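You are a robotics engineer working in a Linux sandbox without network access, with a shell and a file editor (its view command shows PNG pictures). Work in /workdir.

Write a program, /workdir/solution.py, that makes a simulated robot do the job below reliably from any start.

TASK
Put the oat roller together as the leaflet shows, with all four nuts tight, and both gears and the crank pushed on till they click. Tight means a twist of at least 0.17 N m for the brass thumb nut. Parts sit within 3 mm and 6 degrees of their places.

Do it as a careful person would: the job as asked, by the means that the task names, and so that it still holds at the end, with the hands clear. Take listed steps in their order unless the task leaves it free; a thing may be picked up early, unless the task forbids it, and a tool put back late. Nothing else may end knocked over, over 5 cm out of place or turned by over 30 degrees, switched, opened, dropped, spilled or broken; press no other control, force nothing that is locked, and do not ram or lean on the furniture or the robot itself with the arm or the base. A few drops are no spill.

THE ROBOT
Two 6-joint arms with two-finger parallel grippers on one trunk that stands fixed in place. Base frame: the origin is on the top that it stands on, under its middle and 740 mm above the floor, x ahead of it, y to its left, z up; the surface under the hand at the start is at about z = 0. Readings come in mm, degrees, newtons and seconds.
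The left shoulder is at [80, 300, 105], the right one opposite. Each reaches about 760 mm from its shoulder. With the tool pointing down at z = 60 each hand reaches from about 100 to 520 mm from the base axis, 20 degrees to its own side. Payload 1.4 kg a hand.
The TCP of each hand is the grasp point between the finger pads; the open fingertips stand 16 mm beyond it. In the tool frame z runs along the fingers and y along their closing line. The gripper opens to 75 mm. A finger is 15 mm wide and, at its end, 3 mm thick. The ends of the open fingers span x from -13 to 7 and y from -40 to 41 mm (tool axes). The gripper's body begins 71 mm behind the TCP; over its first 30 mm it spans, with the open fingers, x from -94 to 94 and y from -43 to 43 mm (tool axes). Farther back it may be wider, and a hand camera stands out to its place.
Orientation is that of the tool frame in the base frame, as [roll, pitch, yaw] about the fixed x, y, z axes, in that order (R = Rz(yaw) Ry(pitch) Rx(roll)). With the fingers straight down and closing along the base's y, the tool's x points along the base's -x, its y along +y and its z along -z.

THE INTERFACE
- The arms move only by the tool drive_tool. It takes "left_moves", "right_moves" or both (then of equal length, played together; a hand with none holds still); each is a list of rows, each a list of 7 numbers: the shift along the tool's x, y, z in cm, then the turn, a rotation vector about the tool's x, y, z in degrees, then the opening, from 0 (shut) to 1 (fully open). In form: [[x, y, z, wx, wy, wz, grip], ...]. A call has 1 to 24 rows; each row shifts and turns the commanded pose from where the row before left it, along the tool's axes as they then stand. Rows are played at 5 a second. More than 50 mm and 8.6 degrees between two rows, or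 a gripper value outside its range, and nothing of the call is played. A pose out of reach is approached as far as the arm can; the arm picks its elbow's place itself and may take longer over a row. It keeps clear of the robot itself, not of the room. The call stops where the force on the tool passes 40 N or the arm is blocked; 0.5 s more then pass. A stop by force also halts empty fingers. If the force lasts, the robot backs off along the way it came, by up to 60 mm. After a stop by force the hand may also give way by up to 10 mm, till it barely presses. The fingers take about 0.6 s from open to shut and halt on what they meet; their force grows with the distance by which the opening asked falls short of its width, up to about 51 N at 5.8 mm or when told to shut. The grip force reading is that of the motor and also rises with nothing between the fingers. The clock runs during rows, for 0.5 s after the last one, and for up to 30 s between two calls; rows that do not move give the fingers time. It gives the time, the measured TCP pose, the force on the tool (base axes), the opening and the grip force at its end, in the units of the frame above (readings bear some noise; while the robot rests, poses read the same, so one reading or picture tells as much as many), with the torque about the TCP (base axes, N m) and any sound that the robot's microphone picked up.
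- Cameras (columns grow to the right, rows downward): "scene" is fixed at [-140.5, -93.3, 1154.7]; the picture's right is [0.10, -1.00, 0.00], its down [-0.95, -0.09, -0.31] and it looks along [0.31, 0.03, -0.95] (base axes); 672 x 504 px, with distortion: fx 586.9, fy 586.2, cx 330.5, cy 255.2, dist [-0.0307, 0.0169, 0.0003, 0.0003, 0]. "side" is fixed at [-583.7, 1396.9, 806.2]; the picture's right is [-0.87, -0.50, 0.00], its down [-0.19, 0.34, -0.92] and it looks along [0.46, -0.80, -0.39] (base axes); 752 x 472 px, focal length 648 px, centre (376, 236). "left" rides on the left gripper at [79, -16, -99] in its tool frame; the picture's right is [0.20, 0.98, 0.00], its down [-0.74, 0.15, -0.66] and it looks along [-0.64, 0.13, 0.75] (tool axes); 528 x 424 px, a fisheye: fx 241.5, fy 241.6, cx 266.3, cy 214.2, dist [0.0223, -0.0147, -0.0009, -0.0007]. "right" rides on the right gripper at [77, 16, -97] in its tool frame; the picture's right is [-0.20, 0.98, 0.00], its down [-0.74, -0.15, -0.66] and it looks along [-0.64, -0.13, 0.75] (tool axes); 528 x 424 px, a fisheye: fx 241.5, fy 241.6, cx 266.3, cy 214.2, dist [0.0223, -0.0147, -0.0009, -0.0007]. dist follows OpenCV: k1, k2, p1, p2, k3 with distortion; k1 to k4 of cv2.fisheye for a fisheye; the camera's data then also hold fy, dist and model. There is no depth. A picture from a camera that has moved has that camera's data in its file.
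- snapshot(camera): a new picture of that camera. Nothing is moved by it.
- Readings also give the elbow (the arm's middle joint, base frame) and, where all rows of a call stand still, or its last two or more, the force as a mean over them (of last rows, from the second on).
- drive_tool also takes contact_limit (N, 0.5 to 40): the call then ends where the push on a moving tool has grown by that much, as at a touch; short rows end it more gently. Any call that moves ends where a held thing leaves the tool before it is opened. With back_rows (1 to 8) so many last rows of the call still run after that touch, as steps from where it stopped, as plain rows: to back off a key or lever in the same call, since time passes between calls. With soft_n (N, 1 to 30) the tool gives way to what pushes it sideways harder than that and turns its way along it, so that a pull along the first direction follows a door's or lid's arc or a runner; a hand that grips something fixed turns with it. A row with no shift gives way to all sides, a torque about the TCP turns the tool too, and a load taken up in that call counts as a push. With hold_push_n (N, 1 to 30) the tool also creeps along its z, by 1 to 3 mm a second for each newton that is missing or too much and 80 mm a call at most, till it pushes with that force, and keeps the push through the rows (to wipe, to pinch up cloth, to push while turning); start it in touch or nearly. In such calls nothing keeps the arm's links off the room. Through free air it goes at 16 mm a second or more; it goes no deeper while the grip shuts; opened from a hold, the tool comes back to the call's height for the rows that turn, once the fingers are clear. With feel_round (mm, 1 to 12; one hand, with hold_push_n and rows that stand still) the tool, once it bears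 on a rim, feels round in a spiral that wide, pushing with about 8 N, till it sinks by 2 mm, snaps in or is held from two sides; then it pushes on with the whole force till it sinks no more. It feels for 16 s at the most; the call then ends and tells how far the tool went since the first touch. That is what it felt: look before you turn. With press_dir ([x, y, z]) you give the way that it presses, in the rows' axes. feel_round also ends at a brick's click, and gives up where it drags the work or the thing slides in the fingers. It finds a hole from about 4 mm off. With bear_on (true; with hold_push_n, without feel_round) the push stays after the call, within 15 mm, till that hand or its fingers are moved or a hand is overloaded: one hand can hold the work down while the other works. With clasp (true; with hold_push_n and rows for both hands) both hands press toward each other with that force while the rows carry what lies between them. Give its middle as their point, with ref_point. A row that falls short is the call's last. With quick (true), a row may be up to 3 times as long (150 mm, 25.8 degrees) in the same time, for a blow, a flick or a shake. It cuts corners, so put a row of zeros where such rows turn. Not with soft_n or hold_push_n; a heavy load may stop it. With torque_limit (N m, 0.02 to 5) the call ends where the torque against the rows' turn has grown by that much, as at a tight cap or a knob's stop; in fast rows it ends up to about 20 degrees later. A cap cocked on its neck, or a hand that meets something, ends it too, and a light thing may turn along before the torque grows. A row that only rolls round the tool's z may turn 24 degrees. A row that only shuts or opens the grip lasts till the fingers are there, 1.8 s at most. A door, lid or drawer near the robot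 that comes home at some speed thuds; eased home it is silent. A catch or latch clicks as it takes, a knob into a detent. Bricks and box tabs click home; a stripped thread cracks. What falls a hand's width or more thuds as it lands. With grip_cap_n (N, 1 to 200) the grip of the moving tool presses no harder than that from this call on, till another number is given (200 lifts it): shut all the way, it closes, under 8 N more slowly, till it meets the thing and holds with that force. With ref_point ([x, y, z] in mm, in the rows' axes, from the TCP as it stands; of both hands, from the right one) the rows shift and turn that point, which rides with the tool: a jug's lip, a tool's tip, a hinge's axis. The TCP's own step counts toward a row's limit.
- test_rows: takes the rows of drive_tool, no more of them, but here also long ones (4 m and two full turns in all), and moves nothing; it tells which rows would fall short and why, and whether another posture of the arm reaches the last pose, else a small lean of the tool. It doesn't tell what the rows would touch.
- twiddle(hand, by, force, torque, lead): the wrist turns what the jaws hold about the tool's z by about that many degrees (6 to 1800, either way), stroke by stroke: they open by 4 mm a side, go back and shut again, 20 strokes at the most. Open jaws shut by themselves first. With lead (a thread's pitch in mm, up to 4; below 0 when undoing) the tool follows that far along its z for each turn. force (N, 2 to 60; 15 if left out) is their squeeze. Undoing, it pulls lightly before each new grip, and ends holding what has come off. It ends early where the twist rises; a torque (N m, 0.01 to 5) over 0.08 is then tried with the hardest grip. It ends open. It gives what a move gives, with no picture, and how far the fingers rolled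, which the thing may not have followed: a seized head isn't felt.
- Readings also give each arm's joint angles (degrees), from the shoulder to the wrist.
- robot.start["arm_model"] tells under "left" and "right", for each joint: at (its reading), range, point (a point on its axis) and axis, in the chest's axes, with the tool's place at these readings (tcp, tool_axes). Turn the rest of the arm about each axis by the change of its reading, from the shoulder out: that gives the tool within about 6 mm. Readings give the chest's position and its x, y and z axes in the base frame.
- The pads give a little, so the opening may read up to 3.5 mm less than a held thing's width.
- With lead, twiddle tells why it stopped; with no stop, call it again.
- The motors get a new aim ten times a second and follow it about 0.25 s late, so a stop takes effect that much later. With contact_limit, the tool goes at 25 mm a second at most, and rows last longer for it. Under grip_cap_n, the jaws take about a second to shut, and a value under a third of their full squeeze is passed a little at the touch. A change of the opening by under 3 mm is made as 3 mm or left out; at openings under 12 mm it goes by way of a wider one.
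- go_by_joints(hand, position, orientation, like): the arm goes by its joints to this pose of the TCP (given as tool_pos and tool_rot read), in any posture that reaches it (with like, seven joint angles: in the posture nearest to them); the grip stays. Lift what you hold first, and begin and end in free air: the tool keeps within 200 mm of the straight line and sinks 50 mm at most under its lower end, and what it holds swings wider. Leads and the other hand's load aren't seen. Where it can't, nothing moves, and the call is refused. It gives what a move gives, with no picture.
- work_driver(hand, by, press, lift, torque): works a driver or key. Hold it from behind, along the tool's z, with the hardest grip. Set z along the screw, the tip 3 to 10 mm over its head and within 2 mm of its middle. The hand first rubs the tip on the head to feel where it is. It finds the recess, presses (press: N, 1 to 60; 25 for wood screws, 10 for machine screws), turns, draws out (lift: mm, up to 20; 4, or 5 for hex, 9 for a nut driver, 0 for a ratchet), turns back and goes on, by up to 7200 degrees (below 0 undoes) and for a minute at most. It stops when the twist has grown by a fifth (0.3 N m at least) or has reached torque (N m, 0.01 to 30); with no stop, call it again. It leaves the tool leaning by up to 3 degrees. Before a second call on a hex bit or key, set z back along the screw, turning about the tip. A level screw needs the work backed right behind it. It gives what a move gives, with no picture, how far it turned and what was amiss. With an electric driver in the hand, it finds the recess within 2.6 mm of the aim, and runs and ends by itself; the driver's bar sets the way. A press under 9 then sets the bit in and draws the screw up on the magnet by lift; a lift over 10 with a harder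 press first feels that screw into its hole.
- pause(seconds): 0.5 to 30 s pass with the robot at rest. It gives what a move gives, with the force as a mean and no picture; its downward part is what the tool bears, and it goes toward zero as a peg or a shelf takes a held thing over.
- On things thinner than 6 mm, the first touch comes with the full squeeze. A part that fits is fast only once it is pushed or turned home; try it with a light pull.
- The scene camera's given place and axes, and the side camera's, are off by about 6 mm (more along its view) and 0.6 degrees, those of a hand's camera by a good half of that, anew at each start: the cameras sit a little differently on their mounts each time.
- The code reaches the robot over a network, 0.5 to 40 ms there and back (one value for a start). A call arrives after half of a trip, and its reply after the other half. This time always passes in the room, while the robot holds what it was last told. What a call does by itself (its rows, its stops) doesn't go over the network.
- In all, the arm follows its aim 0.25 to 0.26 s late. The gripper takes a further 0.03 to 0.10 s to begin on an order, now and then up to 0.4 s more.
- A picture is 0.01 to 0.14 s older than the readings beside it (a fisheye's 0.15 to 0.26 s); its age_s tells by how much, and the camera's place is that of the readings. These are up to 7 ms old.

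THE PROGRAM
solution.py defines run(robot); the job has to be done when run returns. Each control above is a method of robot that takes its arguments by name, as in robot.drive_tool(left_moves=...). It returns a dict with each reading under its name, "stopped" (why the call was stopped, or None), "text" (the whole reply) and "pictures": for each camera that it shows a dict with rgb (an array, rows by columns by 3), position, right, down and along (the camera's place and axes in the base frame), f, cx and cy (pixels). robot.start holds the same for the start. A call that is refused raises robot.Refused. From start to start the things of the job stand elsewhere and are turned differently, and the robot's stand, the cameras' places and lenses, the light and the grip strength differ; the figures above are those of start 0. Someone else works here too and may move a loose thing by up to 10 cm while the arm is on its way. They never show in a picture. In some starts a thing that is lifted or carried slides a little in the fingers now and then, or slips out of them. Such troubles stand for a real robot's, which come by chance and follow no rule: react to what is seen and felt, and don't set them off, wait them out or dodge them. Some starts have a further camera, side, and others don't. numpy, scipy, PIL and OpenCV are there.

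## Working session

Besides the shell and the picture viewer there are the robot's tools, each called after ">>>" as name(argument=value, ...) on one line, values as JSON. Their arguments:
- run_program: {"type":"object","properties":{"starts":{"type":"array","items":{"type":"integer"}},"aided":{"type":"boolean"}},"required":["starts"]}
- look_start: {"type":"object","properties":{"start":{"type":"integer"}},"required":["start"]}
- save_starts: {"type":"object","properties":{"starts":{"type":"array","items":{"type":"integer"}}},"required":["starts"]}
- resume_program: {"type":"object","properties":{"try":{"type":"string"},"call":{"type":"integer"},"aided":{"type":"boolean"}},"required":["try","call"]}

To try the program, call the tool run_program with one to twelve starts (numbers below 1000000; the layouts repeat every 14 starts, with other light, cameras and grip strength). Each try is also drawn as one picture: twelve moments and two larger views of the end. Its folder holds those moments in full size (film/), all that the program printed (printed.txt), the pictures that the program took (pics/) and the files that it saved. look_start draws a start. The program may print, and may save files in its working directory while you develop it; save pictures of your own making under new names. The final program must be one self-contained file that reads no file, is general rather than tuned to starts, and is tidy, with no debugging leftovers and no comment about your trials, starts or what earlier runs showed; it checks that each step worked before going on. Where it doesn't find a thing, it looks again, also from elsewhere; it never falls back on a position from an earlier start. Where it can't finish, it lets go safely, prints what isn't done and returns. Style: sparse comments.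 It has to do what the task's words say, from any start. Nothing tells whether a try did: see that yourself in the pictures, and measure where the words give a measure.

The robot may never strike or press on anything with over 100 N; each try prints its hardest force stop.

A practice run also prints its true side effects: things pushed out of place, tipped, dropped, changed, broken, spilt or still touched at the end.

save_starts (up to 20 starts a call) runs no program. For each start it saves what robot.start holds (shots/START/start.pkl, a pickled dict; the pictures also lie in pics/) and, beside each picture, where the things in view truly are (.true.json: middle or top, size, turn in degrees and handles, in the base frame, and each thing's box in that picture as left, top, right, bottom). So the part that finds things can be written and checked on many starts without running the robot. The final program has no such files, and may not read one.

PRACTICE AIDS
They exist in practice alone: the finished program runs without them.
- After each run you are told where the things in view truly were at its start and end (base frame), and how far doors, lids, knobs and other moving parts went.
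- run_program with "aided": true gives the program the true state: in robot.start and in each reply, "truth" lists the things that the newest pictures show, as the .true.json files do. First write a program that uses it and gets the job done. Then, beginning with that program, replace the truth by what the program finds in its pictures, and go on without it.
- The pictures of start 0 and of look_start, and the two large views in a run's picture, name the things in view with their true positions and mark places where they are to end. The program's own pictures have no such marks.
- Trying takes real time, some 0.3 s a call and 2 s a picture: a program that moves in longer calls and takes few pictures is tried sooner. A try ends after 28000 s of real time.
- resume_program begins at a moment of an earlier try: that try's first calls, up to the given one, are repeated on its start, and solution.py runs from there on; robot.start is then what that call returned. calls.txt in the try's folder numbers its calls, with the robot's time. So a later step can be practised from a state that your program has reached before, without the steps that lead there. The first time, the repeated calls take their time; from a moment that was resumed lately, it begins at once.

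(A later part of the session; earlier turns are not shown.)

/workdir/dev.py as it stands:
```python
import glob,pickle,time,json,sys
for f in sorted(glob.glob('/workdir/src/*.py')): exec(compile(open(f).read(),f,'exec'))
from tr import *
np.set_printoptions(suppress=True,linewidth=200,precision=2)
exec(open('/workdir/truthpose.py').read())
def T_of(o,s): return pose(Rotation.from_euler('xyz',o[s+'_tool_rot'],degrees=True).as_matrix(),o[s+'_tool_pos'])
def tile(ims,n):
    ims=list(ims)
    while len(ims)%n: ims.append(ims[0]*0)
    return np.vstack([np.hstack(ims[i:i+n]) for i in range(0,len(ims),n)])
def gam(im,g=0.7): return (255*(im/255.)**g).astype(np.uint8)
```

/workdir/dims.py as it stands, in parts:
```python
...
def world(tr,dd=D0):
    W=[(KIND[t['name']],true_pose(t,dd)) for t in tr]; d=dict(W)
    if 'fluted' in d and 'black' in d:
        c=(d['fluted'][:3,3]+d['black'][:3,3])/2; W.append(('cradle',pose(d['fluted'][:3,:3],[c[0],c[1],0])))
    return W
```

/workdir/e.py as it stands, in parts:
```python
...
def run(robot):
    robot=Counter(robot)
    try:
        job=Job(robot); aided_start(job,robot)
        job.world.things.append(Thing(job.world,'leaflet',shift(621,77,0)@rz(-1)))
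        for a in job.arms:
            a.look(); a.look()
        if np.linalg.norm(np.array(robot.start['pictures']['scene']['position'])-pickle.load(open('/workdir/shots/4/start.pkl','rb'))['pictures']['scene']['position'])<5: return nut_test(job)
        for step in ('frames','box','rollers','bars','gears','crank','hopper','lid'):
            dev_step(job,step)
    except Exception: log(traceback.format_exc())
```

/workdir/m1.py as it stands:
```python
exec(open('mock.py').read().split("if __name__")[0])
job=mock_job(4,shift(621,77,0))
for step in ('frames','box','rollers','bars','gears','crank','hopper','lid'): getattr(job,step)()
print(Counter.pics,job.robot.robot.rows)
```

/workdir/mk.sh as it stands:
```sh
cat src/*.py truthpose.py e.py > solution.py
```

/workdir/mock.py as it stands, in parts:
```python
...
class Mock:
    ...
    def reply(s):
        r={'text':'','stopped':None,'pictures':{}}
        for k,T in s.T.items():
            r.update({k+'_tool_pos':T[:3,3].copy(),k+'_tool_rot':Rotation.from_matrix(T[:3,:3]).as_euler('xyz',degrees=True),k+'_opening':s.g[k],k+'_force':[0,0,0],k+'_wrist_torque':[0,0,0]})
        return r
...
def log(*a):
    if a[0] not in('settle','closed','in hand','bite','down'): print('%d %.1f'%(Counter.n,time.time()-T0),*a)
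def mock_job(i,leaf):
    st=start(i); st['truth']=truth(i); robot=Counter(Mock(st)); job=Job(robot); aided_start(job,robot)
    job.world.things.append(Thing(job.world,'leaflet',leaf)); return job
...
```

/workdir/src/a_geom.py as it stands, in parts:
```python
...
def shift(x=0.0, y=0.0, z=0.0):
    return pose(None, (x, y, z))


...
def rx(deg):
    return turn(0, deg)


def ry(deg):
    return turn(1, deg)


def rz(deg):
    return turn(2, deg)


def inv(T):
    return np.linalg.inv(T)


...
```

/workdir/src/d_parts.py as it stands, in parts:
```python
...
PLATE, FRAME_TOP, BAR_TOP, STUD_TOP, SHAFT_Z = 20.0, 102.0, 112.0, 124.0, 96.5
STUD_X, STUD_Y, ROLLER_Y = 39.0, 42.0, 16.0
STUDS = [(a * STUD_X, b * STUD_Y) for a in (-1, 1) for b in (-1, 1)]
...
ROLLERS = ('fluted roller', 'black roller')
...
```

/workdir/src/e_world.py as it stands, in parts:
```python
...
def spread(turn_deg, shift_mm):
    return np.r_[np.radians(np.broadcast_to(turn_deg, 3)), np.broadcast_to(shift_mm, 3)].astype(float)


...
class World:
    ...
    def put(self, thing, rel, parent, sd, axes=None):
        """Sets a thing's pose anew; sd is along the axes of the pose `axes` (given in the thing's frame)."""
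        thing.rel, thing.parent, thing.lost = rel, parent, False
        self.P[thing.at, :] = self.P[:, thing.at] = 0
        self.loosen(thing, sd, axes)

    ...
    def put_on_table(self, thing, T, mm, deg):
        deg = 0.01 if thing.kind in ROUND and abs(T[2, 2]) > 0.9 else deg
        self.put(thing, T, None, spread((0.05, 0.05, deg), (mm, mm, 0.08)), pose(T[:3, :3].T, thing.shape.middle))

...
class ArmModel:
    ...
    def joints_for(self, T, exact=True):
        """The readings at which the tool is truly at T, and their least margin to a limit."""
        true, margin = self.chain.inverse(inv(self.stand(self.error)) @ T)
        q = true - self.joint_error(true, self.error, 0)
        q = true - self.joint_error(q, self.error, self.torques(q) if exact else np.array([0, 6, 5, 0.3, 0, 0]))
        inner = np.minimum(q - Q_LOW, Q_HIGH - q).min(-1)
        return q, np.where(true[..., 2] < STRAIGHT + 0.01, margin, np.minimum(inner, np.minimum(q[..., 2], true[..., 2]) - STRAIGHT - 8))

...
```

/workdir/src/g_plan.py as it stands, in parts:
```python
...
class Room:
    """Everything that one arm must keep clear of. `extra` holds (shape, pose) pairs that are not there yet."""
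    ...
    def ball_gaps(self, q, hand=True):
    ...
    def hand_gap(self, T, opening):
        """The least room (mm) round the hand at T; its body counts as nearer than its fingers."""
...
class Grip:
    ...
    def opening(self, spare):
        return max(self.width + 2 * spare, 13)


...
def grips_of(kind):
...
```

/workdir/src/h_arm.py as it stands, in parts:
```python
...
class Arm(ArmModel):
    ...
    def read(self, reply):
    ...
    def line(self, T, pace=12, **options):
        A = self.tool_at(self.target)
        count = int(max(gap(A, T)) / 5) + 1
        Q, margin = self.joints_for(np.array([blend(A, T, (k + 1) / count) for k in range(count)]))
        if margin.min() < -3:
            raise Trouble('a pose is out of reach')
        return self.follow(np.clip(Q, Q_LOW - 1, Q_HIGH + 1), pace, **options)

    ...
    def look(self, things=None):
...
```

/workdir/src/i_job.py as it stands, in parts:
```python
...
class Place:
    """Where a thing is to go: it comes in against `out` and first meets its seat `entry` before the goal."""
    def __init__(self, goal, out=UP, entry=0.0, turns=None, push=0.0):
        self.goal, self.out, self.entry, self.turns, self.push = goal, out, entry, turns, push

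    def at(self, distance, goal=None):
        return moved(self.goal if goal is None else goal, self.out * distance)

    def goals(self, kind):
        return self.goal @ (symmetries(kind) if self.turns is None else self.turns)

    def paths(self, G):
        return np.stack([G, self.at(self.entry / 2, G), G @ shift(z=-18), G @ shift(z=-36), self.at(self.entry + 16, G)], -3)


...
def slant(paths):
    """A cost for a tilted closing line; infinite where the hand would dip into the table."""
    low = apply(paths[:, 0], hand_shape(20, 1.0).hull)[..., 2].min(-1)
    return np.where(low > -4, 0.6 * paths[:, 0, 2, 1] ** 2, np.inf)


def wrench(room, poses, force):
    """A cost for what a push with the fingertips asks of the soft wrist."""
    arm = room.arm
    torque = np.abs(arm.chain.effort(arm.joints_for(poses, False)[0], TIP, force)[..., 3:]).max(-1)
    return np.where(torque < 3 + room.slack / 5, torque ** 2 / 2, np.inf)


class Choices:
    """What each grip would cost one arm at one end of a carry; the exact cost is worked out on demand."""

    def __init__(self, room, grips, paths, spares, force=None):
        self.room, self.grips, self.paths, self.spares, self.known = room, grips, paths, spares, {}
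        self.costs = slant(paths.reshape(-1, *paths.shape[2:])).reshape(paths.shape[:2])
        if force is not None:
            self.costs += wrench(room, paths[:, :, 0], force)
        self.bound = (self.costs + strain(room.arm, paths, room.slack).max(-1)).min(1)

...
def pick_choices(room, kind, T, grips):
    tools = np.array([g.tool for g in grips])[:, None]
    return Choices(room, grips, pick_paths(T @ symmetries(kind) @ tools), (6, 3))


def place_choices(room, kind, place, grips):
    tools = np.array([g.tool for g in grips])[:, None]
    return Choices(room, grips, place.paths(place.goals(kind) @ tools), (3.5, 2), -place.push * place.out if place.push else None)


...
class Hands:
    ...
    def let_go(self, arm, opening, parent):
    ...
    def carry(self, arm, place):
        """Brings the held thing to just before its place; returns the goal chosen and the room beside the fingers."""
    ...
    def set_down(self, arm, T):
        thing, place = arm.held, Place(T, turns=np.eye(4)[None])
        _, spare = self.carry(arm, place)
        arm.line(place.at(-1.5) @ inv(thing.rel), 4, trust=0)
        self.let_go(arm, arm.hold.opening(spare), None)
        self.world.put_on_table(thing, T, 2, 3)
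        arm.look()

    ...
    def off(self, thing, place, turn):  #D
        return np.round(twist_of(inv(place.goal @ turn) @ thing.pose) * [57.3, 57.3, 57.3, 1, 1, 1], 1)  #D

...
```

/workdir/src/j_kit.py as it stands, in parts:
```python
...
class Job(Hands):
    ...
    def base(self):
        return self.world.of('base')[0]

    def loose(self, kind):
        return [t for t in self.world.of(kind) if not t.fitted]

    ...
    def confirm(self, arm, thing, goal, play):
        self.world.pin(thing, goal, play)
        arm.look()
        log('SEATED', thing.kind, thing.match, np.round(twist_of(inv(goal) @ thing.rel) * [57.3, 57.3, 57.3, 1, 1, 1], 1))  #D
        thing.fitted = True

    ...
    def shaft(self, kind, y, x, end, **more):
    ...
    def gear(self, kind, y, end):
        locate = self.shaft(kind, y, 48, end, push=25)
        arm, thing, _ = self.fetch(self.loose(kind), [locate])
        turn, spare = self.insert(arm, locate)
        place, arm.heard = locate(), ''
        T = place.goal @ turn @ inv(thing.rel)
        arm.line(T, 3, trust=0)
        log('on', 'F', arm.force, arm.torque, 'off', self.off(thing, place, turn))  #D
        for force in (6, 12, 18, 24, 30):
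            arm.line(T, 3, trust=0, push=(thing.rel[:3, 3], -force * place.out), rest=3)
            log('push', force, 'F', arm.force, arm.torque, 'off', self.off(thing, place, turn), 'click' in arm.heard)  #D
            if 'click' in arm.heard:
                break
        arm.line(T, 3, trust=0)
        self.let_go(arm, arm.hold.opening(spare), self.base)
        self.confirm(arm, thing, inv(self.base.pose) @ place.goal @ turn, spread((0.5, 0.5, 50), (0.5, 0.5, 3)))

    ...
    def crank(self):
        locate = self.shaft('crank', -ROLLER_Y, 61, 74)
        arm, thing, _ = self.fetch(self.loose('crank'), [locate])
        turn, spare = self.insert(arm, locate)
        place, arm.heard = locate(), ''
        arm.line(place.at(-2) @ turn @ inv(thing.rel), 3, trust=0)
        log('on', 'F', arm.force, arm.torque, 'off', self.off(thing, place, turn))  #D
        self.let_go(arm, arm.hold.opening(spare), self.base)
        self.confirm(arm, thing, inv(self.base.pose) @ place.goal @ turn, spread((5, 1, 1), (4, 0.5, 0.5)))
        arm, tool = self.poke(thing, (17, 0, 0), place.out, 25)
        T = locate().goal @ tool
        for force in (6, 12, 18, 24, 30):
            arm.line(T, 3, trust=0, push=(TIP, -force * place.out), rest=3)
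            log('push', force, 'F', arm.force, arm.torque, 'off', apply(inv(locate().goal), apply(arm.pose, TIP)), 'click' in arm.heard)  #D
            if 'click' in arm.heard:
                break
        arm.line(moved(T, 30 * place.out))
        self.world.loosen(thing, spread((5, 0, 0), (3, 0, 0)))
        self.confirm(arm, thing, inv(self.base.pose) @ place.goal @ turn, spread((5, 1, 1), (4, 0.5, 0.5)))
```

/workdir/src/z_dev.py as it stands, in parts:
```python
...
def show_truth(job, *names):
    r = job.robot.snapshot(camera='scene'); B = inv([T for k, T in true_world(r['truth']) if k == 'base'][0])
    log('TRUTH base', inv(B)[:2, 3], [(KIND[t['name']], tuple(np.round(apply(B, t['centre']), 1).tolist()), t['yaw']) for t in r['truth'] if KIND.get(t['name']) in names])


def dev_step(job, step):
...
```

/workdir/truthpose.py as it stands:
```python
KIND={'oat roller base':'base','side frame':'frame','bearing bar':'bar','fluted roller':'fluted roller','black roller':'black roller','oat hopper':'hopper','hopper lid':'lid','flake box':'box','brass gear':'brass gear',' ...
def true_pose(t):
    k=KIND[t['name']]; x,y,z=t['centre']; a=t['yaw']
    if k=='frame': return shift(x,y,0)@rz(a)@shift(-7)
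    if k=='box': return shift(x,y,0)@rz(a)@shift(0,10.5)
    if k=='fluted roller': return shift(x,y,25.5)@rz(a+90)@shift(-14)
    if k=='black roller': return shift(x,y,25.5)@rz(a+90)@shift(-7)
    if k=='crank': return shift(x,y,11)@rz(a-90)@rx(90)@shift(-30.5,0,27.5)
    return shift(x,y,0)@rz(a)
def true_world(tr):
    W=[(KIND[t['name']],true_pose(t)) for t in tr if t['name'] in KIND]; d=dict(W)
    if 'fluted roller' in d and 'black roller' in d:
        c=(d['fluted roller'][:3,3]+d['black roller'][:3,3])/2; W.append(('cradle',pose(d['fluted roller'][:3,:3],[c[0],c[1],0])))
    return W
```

```bash
cd /workdir; sed -i "s/k+'_force':\[0,0,0\]/k+'_finger_force':0,k+'_force':[0,0,0]/" mock.py; python3 m1.py 2>&1 | cut -c1-220 | grep -v -E "^[0-9 .]*(push|on F)" | tail -50
```

```text
0 0.3 things 18
0 2.0 PICK frame left [ 104. -102.    0.] tool z [ 0.11 -0.72 -0.68] x [-0.11  0.67 -0.73] centre [ 0.  0. 71.] cost 0.7302479338842974 (np.float64(0.7772497162162677), np.int64(0), 6)
6 2.5 CARRY frame 0.5692322033394454 tool z [-0.01 -0.73 -0.68]
13 2.8 SEATED frame 0.9 [-0. -0.  0. -0.  0. -0.]
13 3.2 relay frame [8, 15] 522
13 3.3 PICK frame left [467. 261.   0.] tool z [ 0.  0. -1.] x [ 0.09 -1.    0.  ] centre [ 0.  0. 71.] cost 0.0 (np.float64(1.8699625714586026), np.int64(0), 6)
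19 3.5 CARRY frame 0.8478755821814661 tool z [ 0.  0. -1.]
23 3.8 PICK frame left [414. 214.   0.] tool z [ 0.37  0.53 -0.77] x [-0.44 -0.63 -0.64] centre [ 0.  0. 71.] cost 0.5289256198347108 (np.float64(0.992046844624675), np.int64(0), 6)
28 3.9 CARRY frame 0.47439338447339235 tool z [-0.01 -0.64 -0.77]
36 4.1 SEATED frame 0.9 [ 0.  0. -0.  0. -0. -0.]
36 4.6 PICK box left [472. -88.   0.] tool z [ 0.5  -0.03 -0.87] x [-0.86  0.06 -0.5 ] centre [  0.  -74.5  23. ] cost 0.7975206611570247 (np.float64(0.9403428686459641), np.int64(0), 6)
41 4.9 CARRY box 0.7096668195812621 tool z [-0.01 -0.5  -0.87]
48 5.3 SEATED box 0.9 [ 0. -0.  0.  0.  0. -0.]
48 5.9 PICK fluted roller right [ 232. -380.   26.] tool z [ 0.  0. -1.] x [ 0. -1.  0.] centre [8. 0. 0.] cost 0.26666666666666666 (np.float64(0.8453810389239604), np.int64(0), 6)
54 6.2 CARRY fluted roller 0.6818405220473283 tool z [ 0.01  0.34 -0.94]
61 7.7 SEATED fluted roller 0.9 [-0.4 -0.  -0.   0.   0.  -0. ]
61 8.7 PICK black roller right [ 292. -378.   26.] tool z [-0.17  0.26 -0.95] x [-0.04 -0.97 -0.25] centre [0. 0. 0.] cost 0.07438016528925619 (np.float64(1.2951352572011365), np.int64(35), 6)
66 9.2 CARRY black roller 1.6326304832898866 tool z [ 0.27  0.83 -0.48]
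73 10.0 SEATED black roller 0.9 [-0.3 -0.   0.  -0.   0.  -0. ]
73 13.8 PICK bar right [287. 168.   0.] tool z [ 0.34  0.33 -0.88] x [-0.64 -0.61 -0.47] centre [ 0.  0. 18.] cost 0.4591735537190082 (np.float64(1.0864942013046994), np.int64(0), 6)
78 15.4 CARRY bar 0.5986794556766251 tool z [ 0.34  0.33 -0.88]
85 15.8 SEATED bar 0.9 [ 0.  0. -0.  0. -0. -0.]
85 17.0 PICK bar right [338.  17.   0.] tool z [-0.25  0.4  -0.88] x [ 0.47 -0.75 -0.47] centre [ 0.  0. 18.] cost 0.4591735537190082 (np.float64(1.258763462547422), np.int64(1), 6)
90 17.2 CARRY bar 0.6801128345692156 tool z [ 0.34  0.33 -0.88]
97 17.4 SEATED bar 0.9 [ 0.   0.   0.   0.1 -0.  -0. ]
97 19.9 relay white gear [8, 1] 235
97 20.1 PICK white gear right [ 366. -297.    0.] tool z [ 0.26 -0.03 -0.97] x [-0.96  0.1  -0.26] centre [0. 0. 9.] cost 0.37438016528925616 (np.float64(0.5862236967399324), np.int64(21), 6)
102 20.6 CARRY white gear 0.6538001270227342 tool z [ 0.26 -0.03 -0.97]
106 22.0 PICK white gear left [300.   0.   0.] tool z [-0.07 -0.64 -0.77] x [ 0.08  0.76 -0.64] centre [0. 0. 9.] cost 0.8289256198347108 (np.float64(0.960671075824603), np.int64(15), 6)
112 22.3 CARRY white gear 4.525438011435578 tool z [ 0.75 -0.57 -0.32]
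125 23.1 SEATED white gear 0.9 [-0.  0. -0.  0.  0. -0.]
125 26.2 relay brass gear [8, 0] 244
Traceback (most recent call last):
  File "/workdir/m1.py", line 3, in <module>
    for step in ('frames','box','rollers','bars','gears','crank','hopper','lid'): getattr(job,step)()
                                                                                  ~~~~~~~~~~~~~~~~~^^
  File "/workdir/src/j_kit.py", line 204, in gears
    self.gear('brass gear', -ROLLER_Y, 74)
    ~~~~~~~~~^^^^^^^^^^^^^^^^^^^^^^^^^^^^^
  File "/workdir/src/j_kit.py", line 187, in gear
    arm, thing, _ = self.fetch(self.loose(kind), [locate])
                    ~~~~~~~~~~^^^^^^^^^^^^^^^^^^^^^^^^^^^^
  File "/workdir/src/j_kit.py", line 86, in fetch
    self.relay(min(things, key=lambda t: np.linalg.norm(t.middle - places[0].goal[:3, 3])), places)
    ~~~~~~~~~~^^^^^^^^^^^^^^^^^^^^^^^^^^^^^^^^^^^^^^^^^^^^^^^^^^^^^^^^^^^^^^^^^^^^^^^^^^^^^^^^^^^^^
  File "/workdir/src/j_kit.py", line 56, in relay
    raise Trouble('the %s cannot be %s' % (kind, 'put in place' if legs[0] else 'reached'))
Trouble: the brass gear cannot be put in place
```

```bash
cd /workdir; sed -i "s/end, push=25)/end, push=16)/; s/place.out, 25)/place.out, 16)/" src/j_kit.py; python3 m1.py 2>&1 | cut -c1-220 | grep -v -E "^[0-9 .]*(push|on F)" | tail -n +26
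```

```text
97 20.2 relay white gear [8, 5] 235
97 20.5 PICK white gear right [ 366. -297.    0.] tool z [ 0.26 -0.03 -0.97] x [-0.96  0.1  -0.26] centre [0. 0. 9.] cost 0.37438016528925616 (np.float64(0.5862236967399324), np.int64(21), 6)
102 21.2 CARRY white gear 0.6538001270227342 tool z [ 0.26 -0.03 -0.97]
106 23.9 PICK white gear left [300.   0.   0.] tool z [-0.07 -0.64 -0.77] x [ 0.08  0.76 -0.64] centre [0. 0. 9.] cost 0.8289256198347108 (np.float64(0.960671075824603), np.int64(15), 6)
112 24.4 CARRY white gear 3.277048622305594 tool z [ 0.75 -0.57 -0.32]
125 25.9 SEATED white gear 0.9 [-0.  0. -0.  0.  0. -0.]
125 30.0 relay brass gear [8, 4] 244
125 30.3 PICK brass gear right [ 251. -665.    0.] tool z [ 0.1  -0.24 -0.97] x [-0.38  0.89 -0.26] centre [0. 0. 9.] cost 0.37438016528925616 (np.float64(0.6144591297281532), np.int64(2), 6)
Traceback (most recent call last):
  File "/workdir/m1.py", line 3, in <module>
    for step in ('frames','box','rollers','bars','gears','crank','hopper','lid'): getattr(job,step)()
                                                                                  ~~~~~~~~~~~~~~~~~^^
  File "/workdir/src/j_kit.py", line 204, in gears
    self.gear('brass gear', -ROLLER_Y, 74)
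    ~~~~~~~~~^^^^^^^^^^^^^^^^^^^^^^^^^^^^^
  File "/workdir/src/j_kit.py", line 187, in gear
    arm, thing, _ = self.fetch(self.loose(kind), [locate])
                    ~~~~~~~~~~^^^^^^^^^^^^^^^^^^^^^^^^^^^^
  File "/workdir/src/j_kit.py", line 86, in fetch
    self.relay(min(things, key=lambda t: np.linalg.norm(t.middle - places[0].goal[:3, 3])), places)
    ~~~~~~~~~~^^^^^^^^^^^^^^^^^^^^^^^^^^^^^^^^^^^^^^^^^^^^^^^^^^^^^^^^^^^^^^^^^^^^^^^^^^^^^^^^^^^^^
  File "/workdir/src/j_kit.py", line 74, in relay
    return self.set_down(arm, stops[s])
           ~~~~~~~~~~~~~^^^^^^^^^^^^^^^
  File "/workdir/src/i_job.py", line 171, in set_down
    _, spare = self.carry(arm, place)
               ~~~~~~~~~~^^^^^^^^^^^^
  File "/workdir/src/i_job.py", line 162, in carry
    raise Trouble('the %s cannot be put in place as it is held' % thing.kind)
Trouble: the brass gear cannot be put in place as it is held
```

```bash
cd /workdir; python3 - <<'E'
p='src/i_job.py'; s=open(p).read()
s=s.replace("""        thing, place = arm.held, Place(T, turns=np.eye(4)[None])
        _, spare = self.carry(arm, place)
        arm.line(place.at(-1.5) @ inv(thing.rel), 4, trust=0)
        self.let_go(arm, arm.hold.opening(spare), None)
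        self.world.put_on_table(thing, T, 2, 3)""","""        thing, place = arm.held, Place(T)
        turn, spare = self.carry(arm, place)
        arm.line(place.at(-1.5) @ turn @ inv(thing.rel), 4, trust=0)
        self.let_go(arm, arm.hold.opening(spare), None)
        self.world.put_on_table(thing, T @ turn, 2, 3)""")
open(p,'w').write(s)
E
python3 m1.py 2>&1 | cut -c1-220 | grep -v -E "^[0-9 .]*(push|on F)" | tail -n +33
```

```text
125 25.4 PICK brass gear right [ 251. -665.    0.] tool z [ 0.1  -0.24 -0.97] x [-0.38  0.89 -0.26] centre [0. 0. 9.] cost 0.37438016528925616 (np.float64(0.6144591297283958), np.int64(2), 6)
132 26.0 CARRY brass gear 0.5844553904985339 tool z [ 0.1   0.24 -0.97]
137 29.3 PICK brass gear left [120. -60.   0.] tool z [-0.46 -0.2  -0.87] x [-0.8  -0.34  0.5 ] centre [0. 0. 9.] cost 0.5975206611570247 (np.float64(0.9176343500315989), np.int64(23), 6)
143 29.7 CARRY brass gear 3.528524275817788 tool z [ 0.86 -0.45 -0.25]
156 30.2 SEATED brass gear 0.9 [ 0.  0.  0.  0. -0. -0.]
156 30.7 relay crank [8, 0] 1908
Traceback (most recent call last):
  File "/workdir/m1.py", line 3, in <module>
    for step in ('frames','box','rollers','bars','gears','crank','hopper','lid'): getattr(job,step)()
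                                                                                  ~~~~~~~~~~~~~~~~~^^
  File "/workdir/src/j_kit.py", line 208, in crank
    arm, thing, _ = self.fetch(self.loose('crank'), [locate])
                    ~~~~~~~~~~^^^^^^^^^^^^^^^^^^^^^^^^^^^^^^^
  File "/workdir/src/j_kit.py", line 86, in fetch
    self.relay(min(things, key=lambda t: np.linalg.norm(t.middle - places[0].goal[:3, 3])), places)
    ~~~~~~~~~~^^^^^^^^^^^^^^^^^^^^^^^^^^^^^^^^^^^^^^^^^^^^^^^^^^^^^^^^^^^^^^^^^^^^^^^^^^^^^^^^^^^^^
  File "/workdir/src/j_kit.py", line 56, in relay
    raise Trouble('the %s cannot be %s' % (kind, 'put in place' if legs[0] else 'reached'))
Trouble: the crank cannot be put in place
```

```bash
cd /workdir; cat > m2.py <<'E'
exec(open('mock.py').read().split("if __name__")[0])
def assemble(job,upto=99):
    W=job.world; B=job.base
    L=[('frame',rz(a)@shift(STUD_X,0,PLATE)) for a in(0,180)]+[('box',shift(0,0,PLATE)),('fluted roller',shift(0,-16,SHAFT_Z)),('black roller',shift(0,16,SHAFT_Z))]+[('bar',shift(a*39,0,FRAME_TOP)) for a in(-1,1)]+[('nut',shift(*s,BAR_TOP)) for s in STUDS]+[('white gear',shift(48,16,SHAFT_Z)@ry(90)),('brass gear',shift(48,-16,SHAFT_Z)@ry(90))]
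    for k,T in L[:upto]:
        if job.loose(k):
            t=job.loose(k)[0]; t.rel,t.parent,t.fitted=T,B,True
if __name__=='__main__':
  job=mock_job(4,shift(621,77,0)); assemble(job)
  th=job.loose('crank')[0]; place=job.shaft('crank',-16,61,74)(); g=grips_of('crank')
  for arm in job.arms:
    room=Room(arm,(th,),alone=True); c=place_choices(room,'crank',place,g)
    for i in np.flatnonzero(c.bound<np.inf):
        P=c.paths[i,0]
        print(arm.side,g[i].centre,g[i].tool[:3,2],g[i].tool[:3,0],round(c.bound[i],2),np.round([room.hand_gap(T,13) for T in P],1),room.ball_gaps(arm.joints_for(P,False)[0],False).min())
E
python3 m2.py
```

```text
0 0.2 things 18
right [ 14.  -0. -24.] [-0.   -0.77 -0.64] [-0.   -0.64  0.77] 0.49 [-14.8 -14.5  -6.3  -1.   -8.1] 13.055731250857576
right [ 14.  -0. -24.] [-0.   -0.87 -0.5 ] [-0.   -0.5   0.87] 0.49 [-11.3 -11.3  -4.7  -1.1  -6.4] 8.865077198816337
right [ 14.  -0. -24.] [-0.   -0.97 -0.26] [-0.   -0.26  0.97] 0.51 [-6.8 -6.5 -3.5  0.1 -6.5] -27.88707297550655
right [ 14.  -0. -32.] [-0.   -0.57 -0.82] [-0.   -0.82  0.57] 0.44 [-14.8 -14.8  -7.8  -1.9 -11.2] 20.0
right [ 14.  -0. -32.] [-0.   -0.68 -0.73] [-0.   -0.73  0.68] 0.43 [-15.  -14.8  -8.5  -2.3  -9.2] 15.917279685005298
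right [ 14.  -0. -32.] [-0.   -0.77 -0.64] [-0.   -0.64  0.77] 0.48 [-14.8 -14.5  -7.5  -2.4  -8.4] 10.185072801247657
right [ 14.  -0. -32.] [-0.   -0.87 -0.5 ] [-0.   -0.5   0.87] 0.52 [-12.4 -12.4  -4.6  -1.8  -3.9] 8.215836701926122
```

```bash
cd /workdir; python3 - <<'E'
p='src/i_job.py'; s=open(p).read()
s=s.replace("""    def __init__(self, room, grips, paths, spares, force=None):
        self.room, self.grips, self.paths, self.spares, self.known = room, grips, paths, spares, {}
        self.costs = slant(paths.reshape(-1, *paths.shape[2:])).reshape(paths.shape[:2])
        if force is not None:
            self.costs += wrench(room, paths[:, :, 0], force)
""","""    def __init__(self, room, grips, paths, spares, costs=0.0):
        self.room, self.grips, self.paths, self.spares, self.known = room, grips, paths, spares, {}
        self.costs = costs + slant(paths.reshape(-1, *paths.shape[2:])).reshape(paths.shape[:2])
""")
s=s.replace("""    tools = np.array([g.tool for g in grips])[:, None]
    return Choices(room, grips, place.paths(place.goals(kind) @ tools), (3.5, 2), -place.push * place.out if place.push else None)
""","""    goals = place.goals(kind)
    G = goals @ np.array([g.tool for g in grips])[:, None]
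    costs = wrench(room, G, -place.push * place.out) if place.push else 0.0
    return Choices(room, grips, place.paths(G), (3.5, 2), costs + 2 * (kind == 'crank') * (1 - goals[:, 2, 2]))
""")
open(p,'w').write(s)
p='src/j_kit.py'; s=open(p).read()
s=s.replace("self.shaft('crank', -ROLLER_Y, 61, 74)","self.shaft('crank', -ROLLER_Y, 61, 74, turns=rx(np.arange(-105, 106, 15.0)))")
s=s.replace("""        self.confirm(arm, thing, inv(self.base.pose) @ place.goal @ turn, spread((5, 1, 1), (4, 0.5, 0.5)))
        arm, tool""","""        show_truth(self, 'crank')  #D
        self.world.put(thing, inv(self.base.pose) @ place.goal, self.base, spread((10, 1, 1), (4, 0.5, 0.5)))
        arm.look()
        log('crank', thing.match, self.off(thing, place, np.eye(4)))  #D
        arm, tool""")
s=s.replace("""        self.confirm(arm, thing, inv(self.base.pose) @ place.goal @ turn, spread((5, 1, 1), (4, 0.5, 0.5)))""","""        self.confirm(arm, thing, inv(self.base.pose) @ place.goal, spread((10, 1, 1), (4, 0.5, 0.5)))""")
open(p,'w').write(s)
p='mock.py'; s=open(p).read()
s=s.replace("def mock_job","def show_truth(*a): pass\ndef mock_job")
open(p,'w').write(s)
p='e.py'; s=open(p).read()
s=s.replace("            dev_step(job,step)\n","            dev_step(job,step); show_truth(job,'bar','white gear','brass gear','crank','hopper','lid',*ROLLERS)\n")
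open(p,'w').write(s)
E
python3 m1.py 2>&1 | cut -c1-220 | grep -v -E "^[0-9 .]*(push|on F)" | tail -n +38
```

```text
156 33.1 relay crank [8, 16] 1908
156 33.2 PICK crank right [ 153. -543.   11.] tool z [ 0.25 -0.07 -0.97] x [-0.93  0.27 -0.26] centre [ 14.  -0. -24.] cost 0.5543801652892562 (np.float64(0.8349072820088469), np.int64(0), 6)
162 33.5 CARRY crank 2.804852635839495 tool z [ 0.11  0.23 -0.97]
167 35.4 PICK crank right [230. -11.  11.] tool z [-0. -0. -1.] x [ 0.9  -0.44 -0.  ] centre [ 40.  -0. -55.] cost 1.0 (np.float64(0.8898278335192397), np.int64(0), 6)
172 35.6 CARRY crank 2.7893577428309895 tool z [ 0.01  0.26 -0.97]
180 36.7 crank 0.9 [-0.  0.  0. -0.  0.  0.]
180 37.0 POKE crank left [ 0.91 -0.19 -0.37]
190 38.4 SEATED crank 0.9 [ 0. -0.  0. -0.  0.  0.]
190 38.8 PICK hopper right [ 517. -212.    0.] tool z [ 0.35  0.54 -0.77] x [-0.42 -0.64 -0.64] centre [ 0.  44.5 71.5] cost 0.5289256198347108 (np.float64(0.834791526304995), np.int64(0), 6)
197 40.4 CARRY hopper 0.4972793205999097 tool z [ 0.64 -0.01 -0.77]
204 41.2 SEATED hopper 0.9 [-0. -0. -0.  0. -0. -0.]
204 41.7 PICK lid right [ 503. -440.    0.] tool z [ 0.17 -0.47 -0.87] x [-0.3   0.81 -0.5 ] centre [ 0.  0. 24.] cost 0.29752066115702475 (np.float64(1.0601942727619773), np.int64(1), 6)
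209 42.1 CARRY lid 0.7070580448798411 tool z [ 0.36  0.35 -0.87]
217 42.6 SEATED lid 0.9 [-0. -0.  0. -0.  0. -0.]
94 1769
```

```bash
cd /workdir; sh mk.sh
```

```text
(no output)
```

>>> run_program(starts=[4,18], aided=true)

```text
start 4: the program ran to its end; ended at 302 s after 152 calls; force stops 0; side effects: oat nut0 is still touched; picture: runs/017_start4/film.png
truly, at the start (base frame, mm): oat roller base middle [277.0, -183.0, 62.0], turned 179.0 degrees; side frame middle [112.0, -100.0, 41.0], turned 9.0 degrees; bearing bar middle [287.0, 168.0, 11.0], turned -1.0 degrees; side frame middle [475.0, 261.0, 41.0], turned 5.0 degrees; bearing bar middle [337.0, 17.0, 11.0], turned -103.0 degrees; fluted roller middle [233.0, -394.0, 26.0], turned -180.0 degrees; black roller middle [293.0, -386.0, 26.0], turned -180.0 degrees; oat hopper middle [517.0, -214.0, 38.0], turned 57.0 degrees; hopper lid middle [502.0, -442.0, 17.0], turned 65.0 degrees; flake box middle [463.0, -86.0, 20.0], turned -94.0 degrees; brass gear middle [249.0, -666.0, 6.0], turned -7.0 degrees; white gear middle [368.0, -297.0, 6.0], turned 129.0 degrees; roller crank middle [170.0, -580.0, 11.0], turned -16.0 degrees; brass thumb nut middle [201.0, 253.0, 8.0], turned -12.0 degrees; brass thumb nut middle [540.0, 17.0, 8.0], turned 107.0 degrees; brass thumb nut middle [312.0, 274.0, 8.0], turned -173.0 degrees
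truly, at the end (base frame, mm): oat roller base middle [277.0, -183.0, 62.0], turned 179.0 degrees; side frame middle [323.0, -184.0, 61.0], turned 0.0 degrees; bearing bar middle [316.0, -185.0, 112.0], turned -1.0 degrees; side frame middle [475.0, 261.0, 41.0], turned 5.0 degrees; bearing bar middle [337.0, 17.0, 11.0], turned -103.0 degrees; fluted roller middle [233.0, -394.0, 26.0], turned -180.0 degrees; black roller middle [293.0, -386.0, 26.0], turned -180.0 degrees; oat hopper middle [517.0, -214.0, 38.0], turned 57.0 degrees; hopper lid middle [502.0, -442.0, 17.0], turned 65.0 degrees; flake box middle [463.0, -86.0, 20.0], turned -94.0 degrees; brass gear middle [249.0, -666.0, 6.0], turned -7.0 degrees; white gear middle [368.0, -297.0, 6.0], turned 129.0 degrees; roller crank middle [170.0, -580.0, 11.0], turned -16.0 degrees; brass thumb nut middle [315.0, -226.0, 119.0], turned -103.0 degrees; brass thumb nut middle [540.0, 17.0, 8.0], turned 107.0 degrees; brass thumb nut middle [312.0, 274.0, 8.0], turned -173.0 degrees

start 18: the program ran to its end; ended at 268 s after 156 calls; force stops 1, the hardest at 55 N; side effects: none; picture: runs/017_start18/film.png
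truly, at the start (base frame, mm): oat roller base middle [277.0, -183.0, 62.0], turned 179.0 degrees; side frame middle [112.0, -100.0, 41.0], turned 9.0 degrees; bearing bar middle [287.0, 168.0, 11.0], turned -1.0 degrees; side frame middle [475.0, 261.0, 41.0], turned 5.0 degrees; bearing bar middle [337.0, 17.0, 11.0], turned -103.0 degrees; fluted roller middle [233.0, -394.0, 26.0], turned -180.0 degrees; black roller middle [293.0, -386.0, 26.0], turned -180.0 degrees; oat hopper middle [517.0, -214.0, 38.0], turned 57.0 degrees; hopper lid middle [502.0, -442.0, 17.0], turned 65.0 degrees; flake box middle [463.0, -86.0, 20.0], turned -94.0 degrees; brass gear middle [249.0, -666.0, 6.0], turned -7.0 degrees; white gear middle [368.0, -297.0, 6.0], turned 129.0 degrees; roller crank middle [170.0, -580.0, 11.0], turned -16.0 degrees; brass thumb nut middle [201.0, 253.0, 8.0], turned -12.0 degrees; brass thumb nut middle [540.0, 17.0, 8.0], turned 107.0 degrees; brass thumb nut middle [312.0, 274.0, 8.0], turned -173.0 degrees
truly, at the end (base frame, mm): oat roller base middle [277.0, -183.0, 62.0], turned 179.0 degrees; side frame middle [324.0, -184.0, 61.0], turned -2.0 degrees; bearing bar middle [287.0, 168.0, 11.0], turned -1.0 degrees; side frame middle [231.0, -182.0, 61.0], turned 179.0 degrees; bearing bar middle [337.0, 17.0, 11.0], turned -103.0 degrees; fluted roller middle [265.0, -166.0, 96.0], turned 89.0 degrees; black roller middle [334.0, -525.0, 16.0], turned -99.0 degrees; oat hopper middle [517.0, -214.0, 38.0], turned 57.0 degrees; hopper lid middle [502.0, -442.0, 17.0], turned 65.0 degrees; flake box middle [279.0, -174.0, 40.0], turned 179.0 degrees; brass gear middle [249.0, -666.0, 6.0], turned -7.0 degrees; white gear middle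 [368.0, -297.0, 6.0], turned 129.0 degrees; roller crank middle [170.0, -580.0, 11.0], turned -16.0 degrees; brass thumb nut middle [201.0, 253.0, 8.0], turned -12.0 degrees; brass thumb nut middle [540.0, 17.0, 8.0], turned 107.0 degrees; brass thumb nut middle [312.0, 274.0, 8.0], turned -173.0 degrees
```

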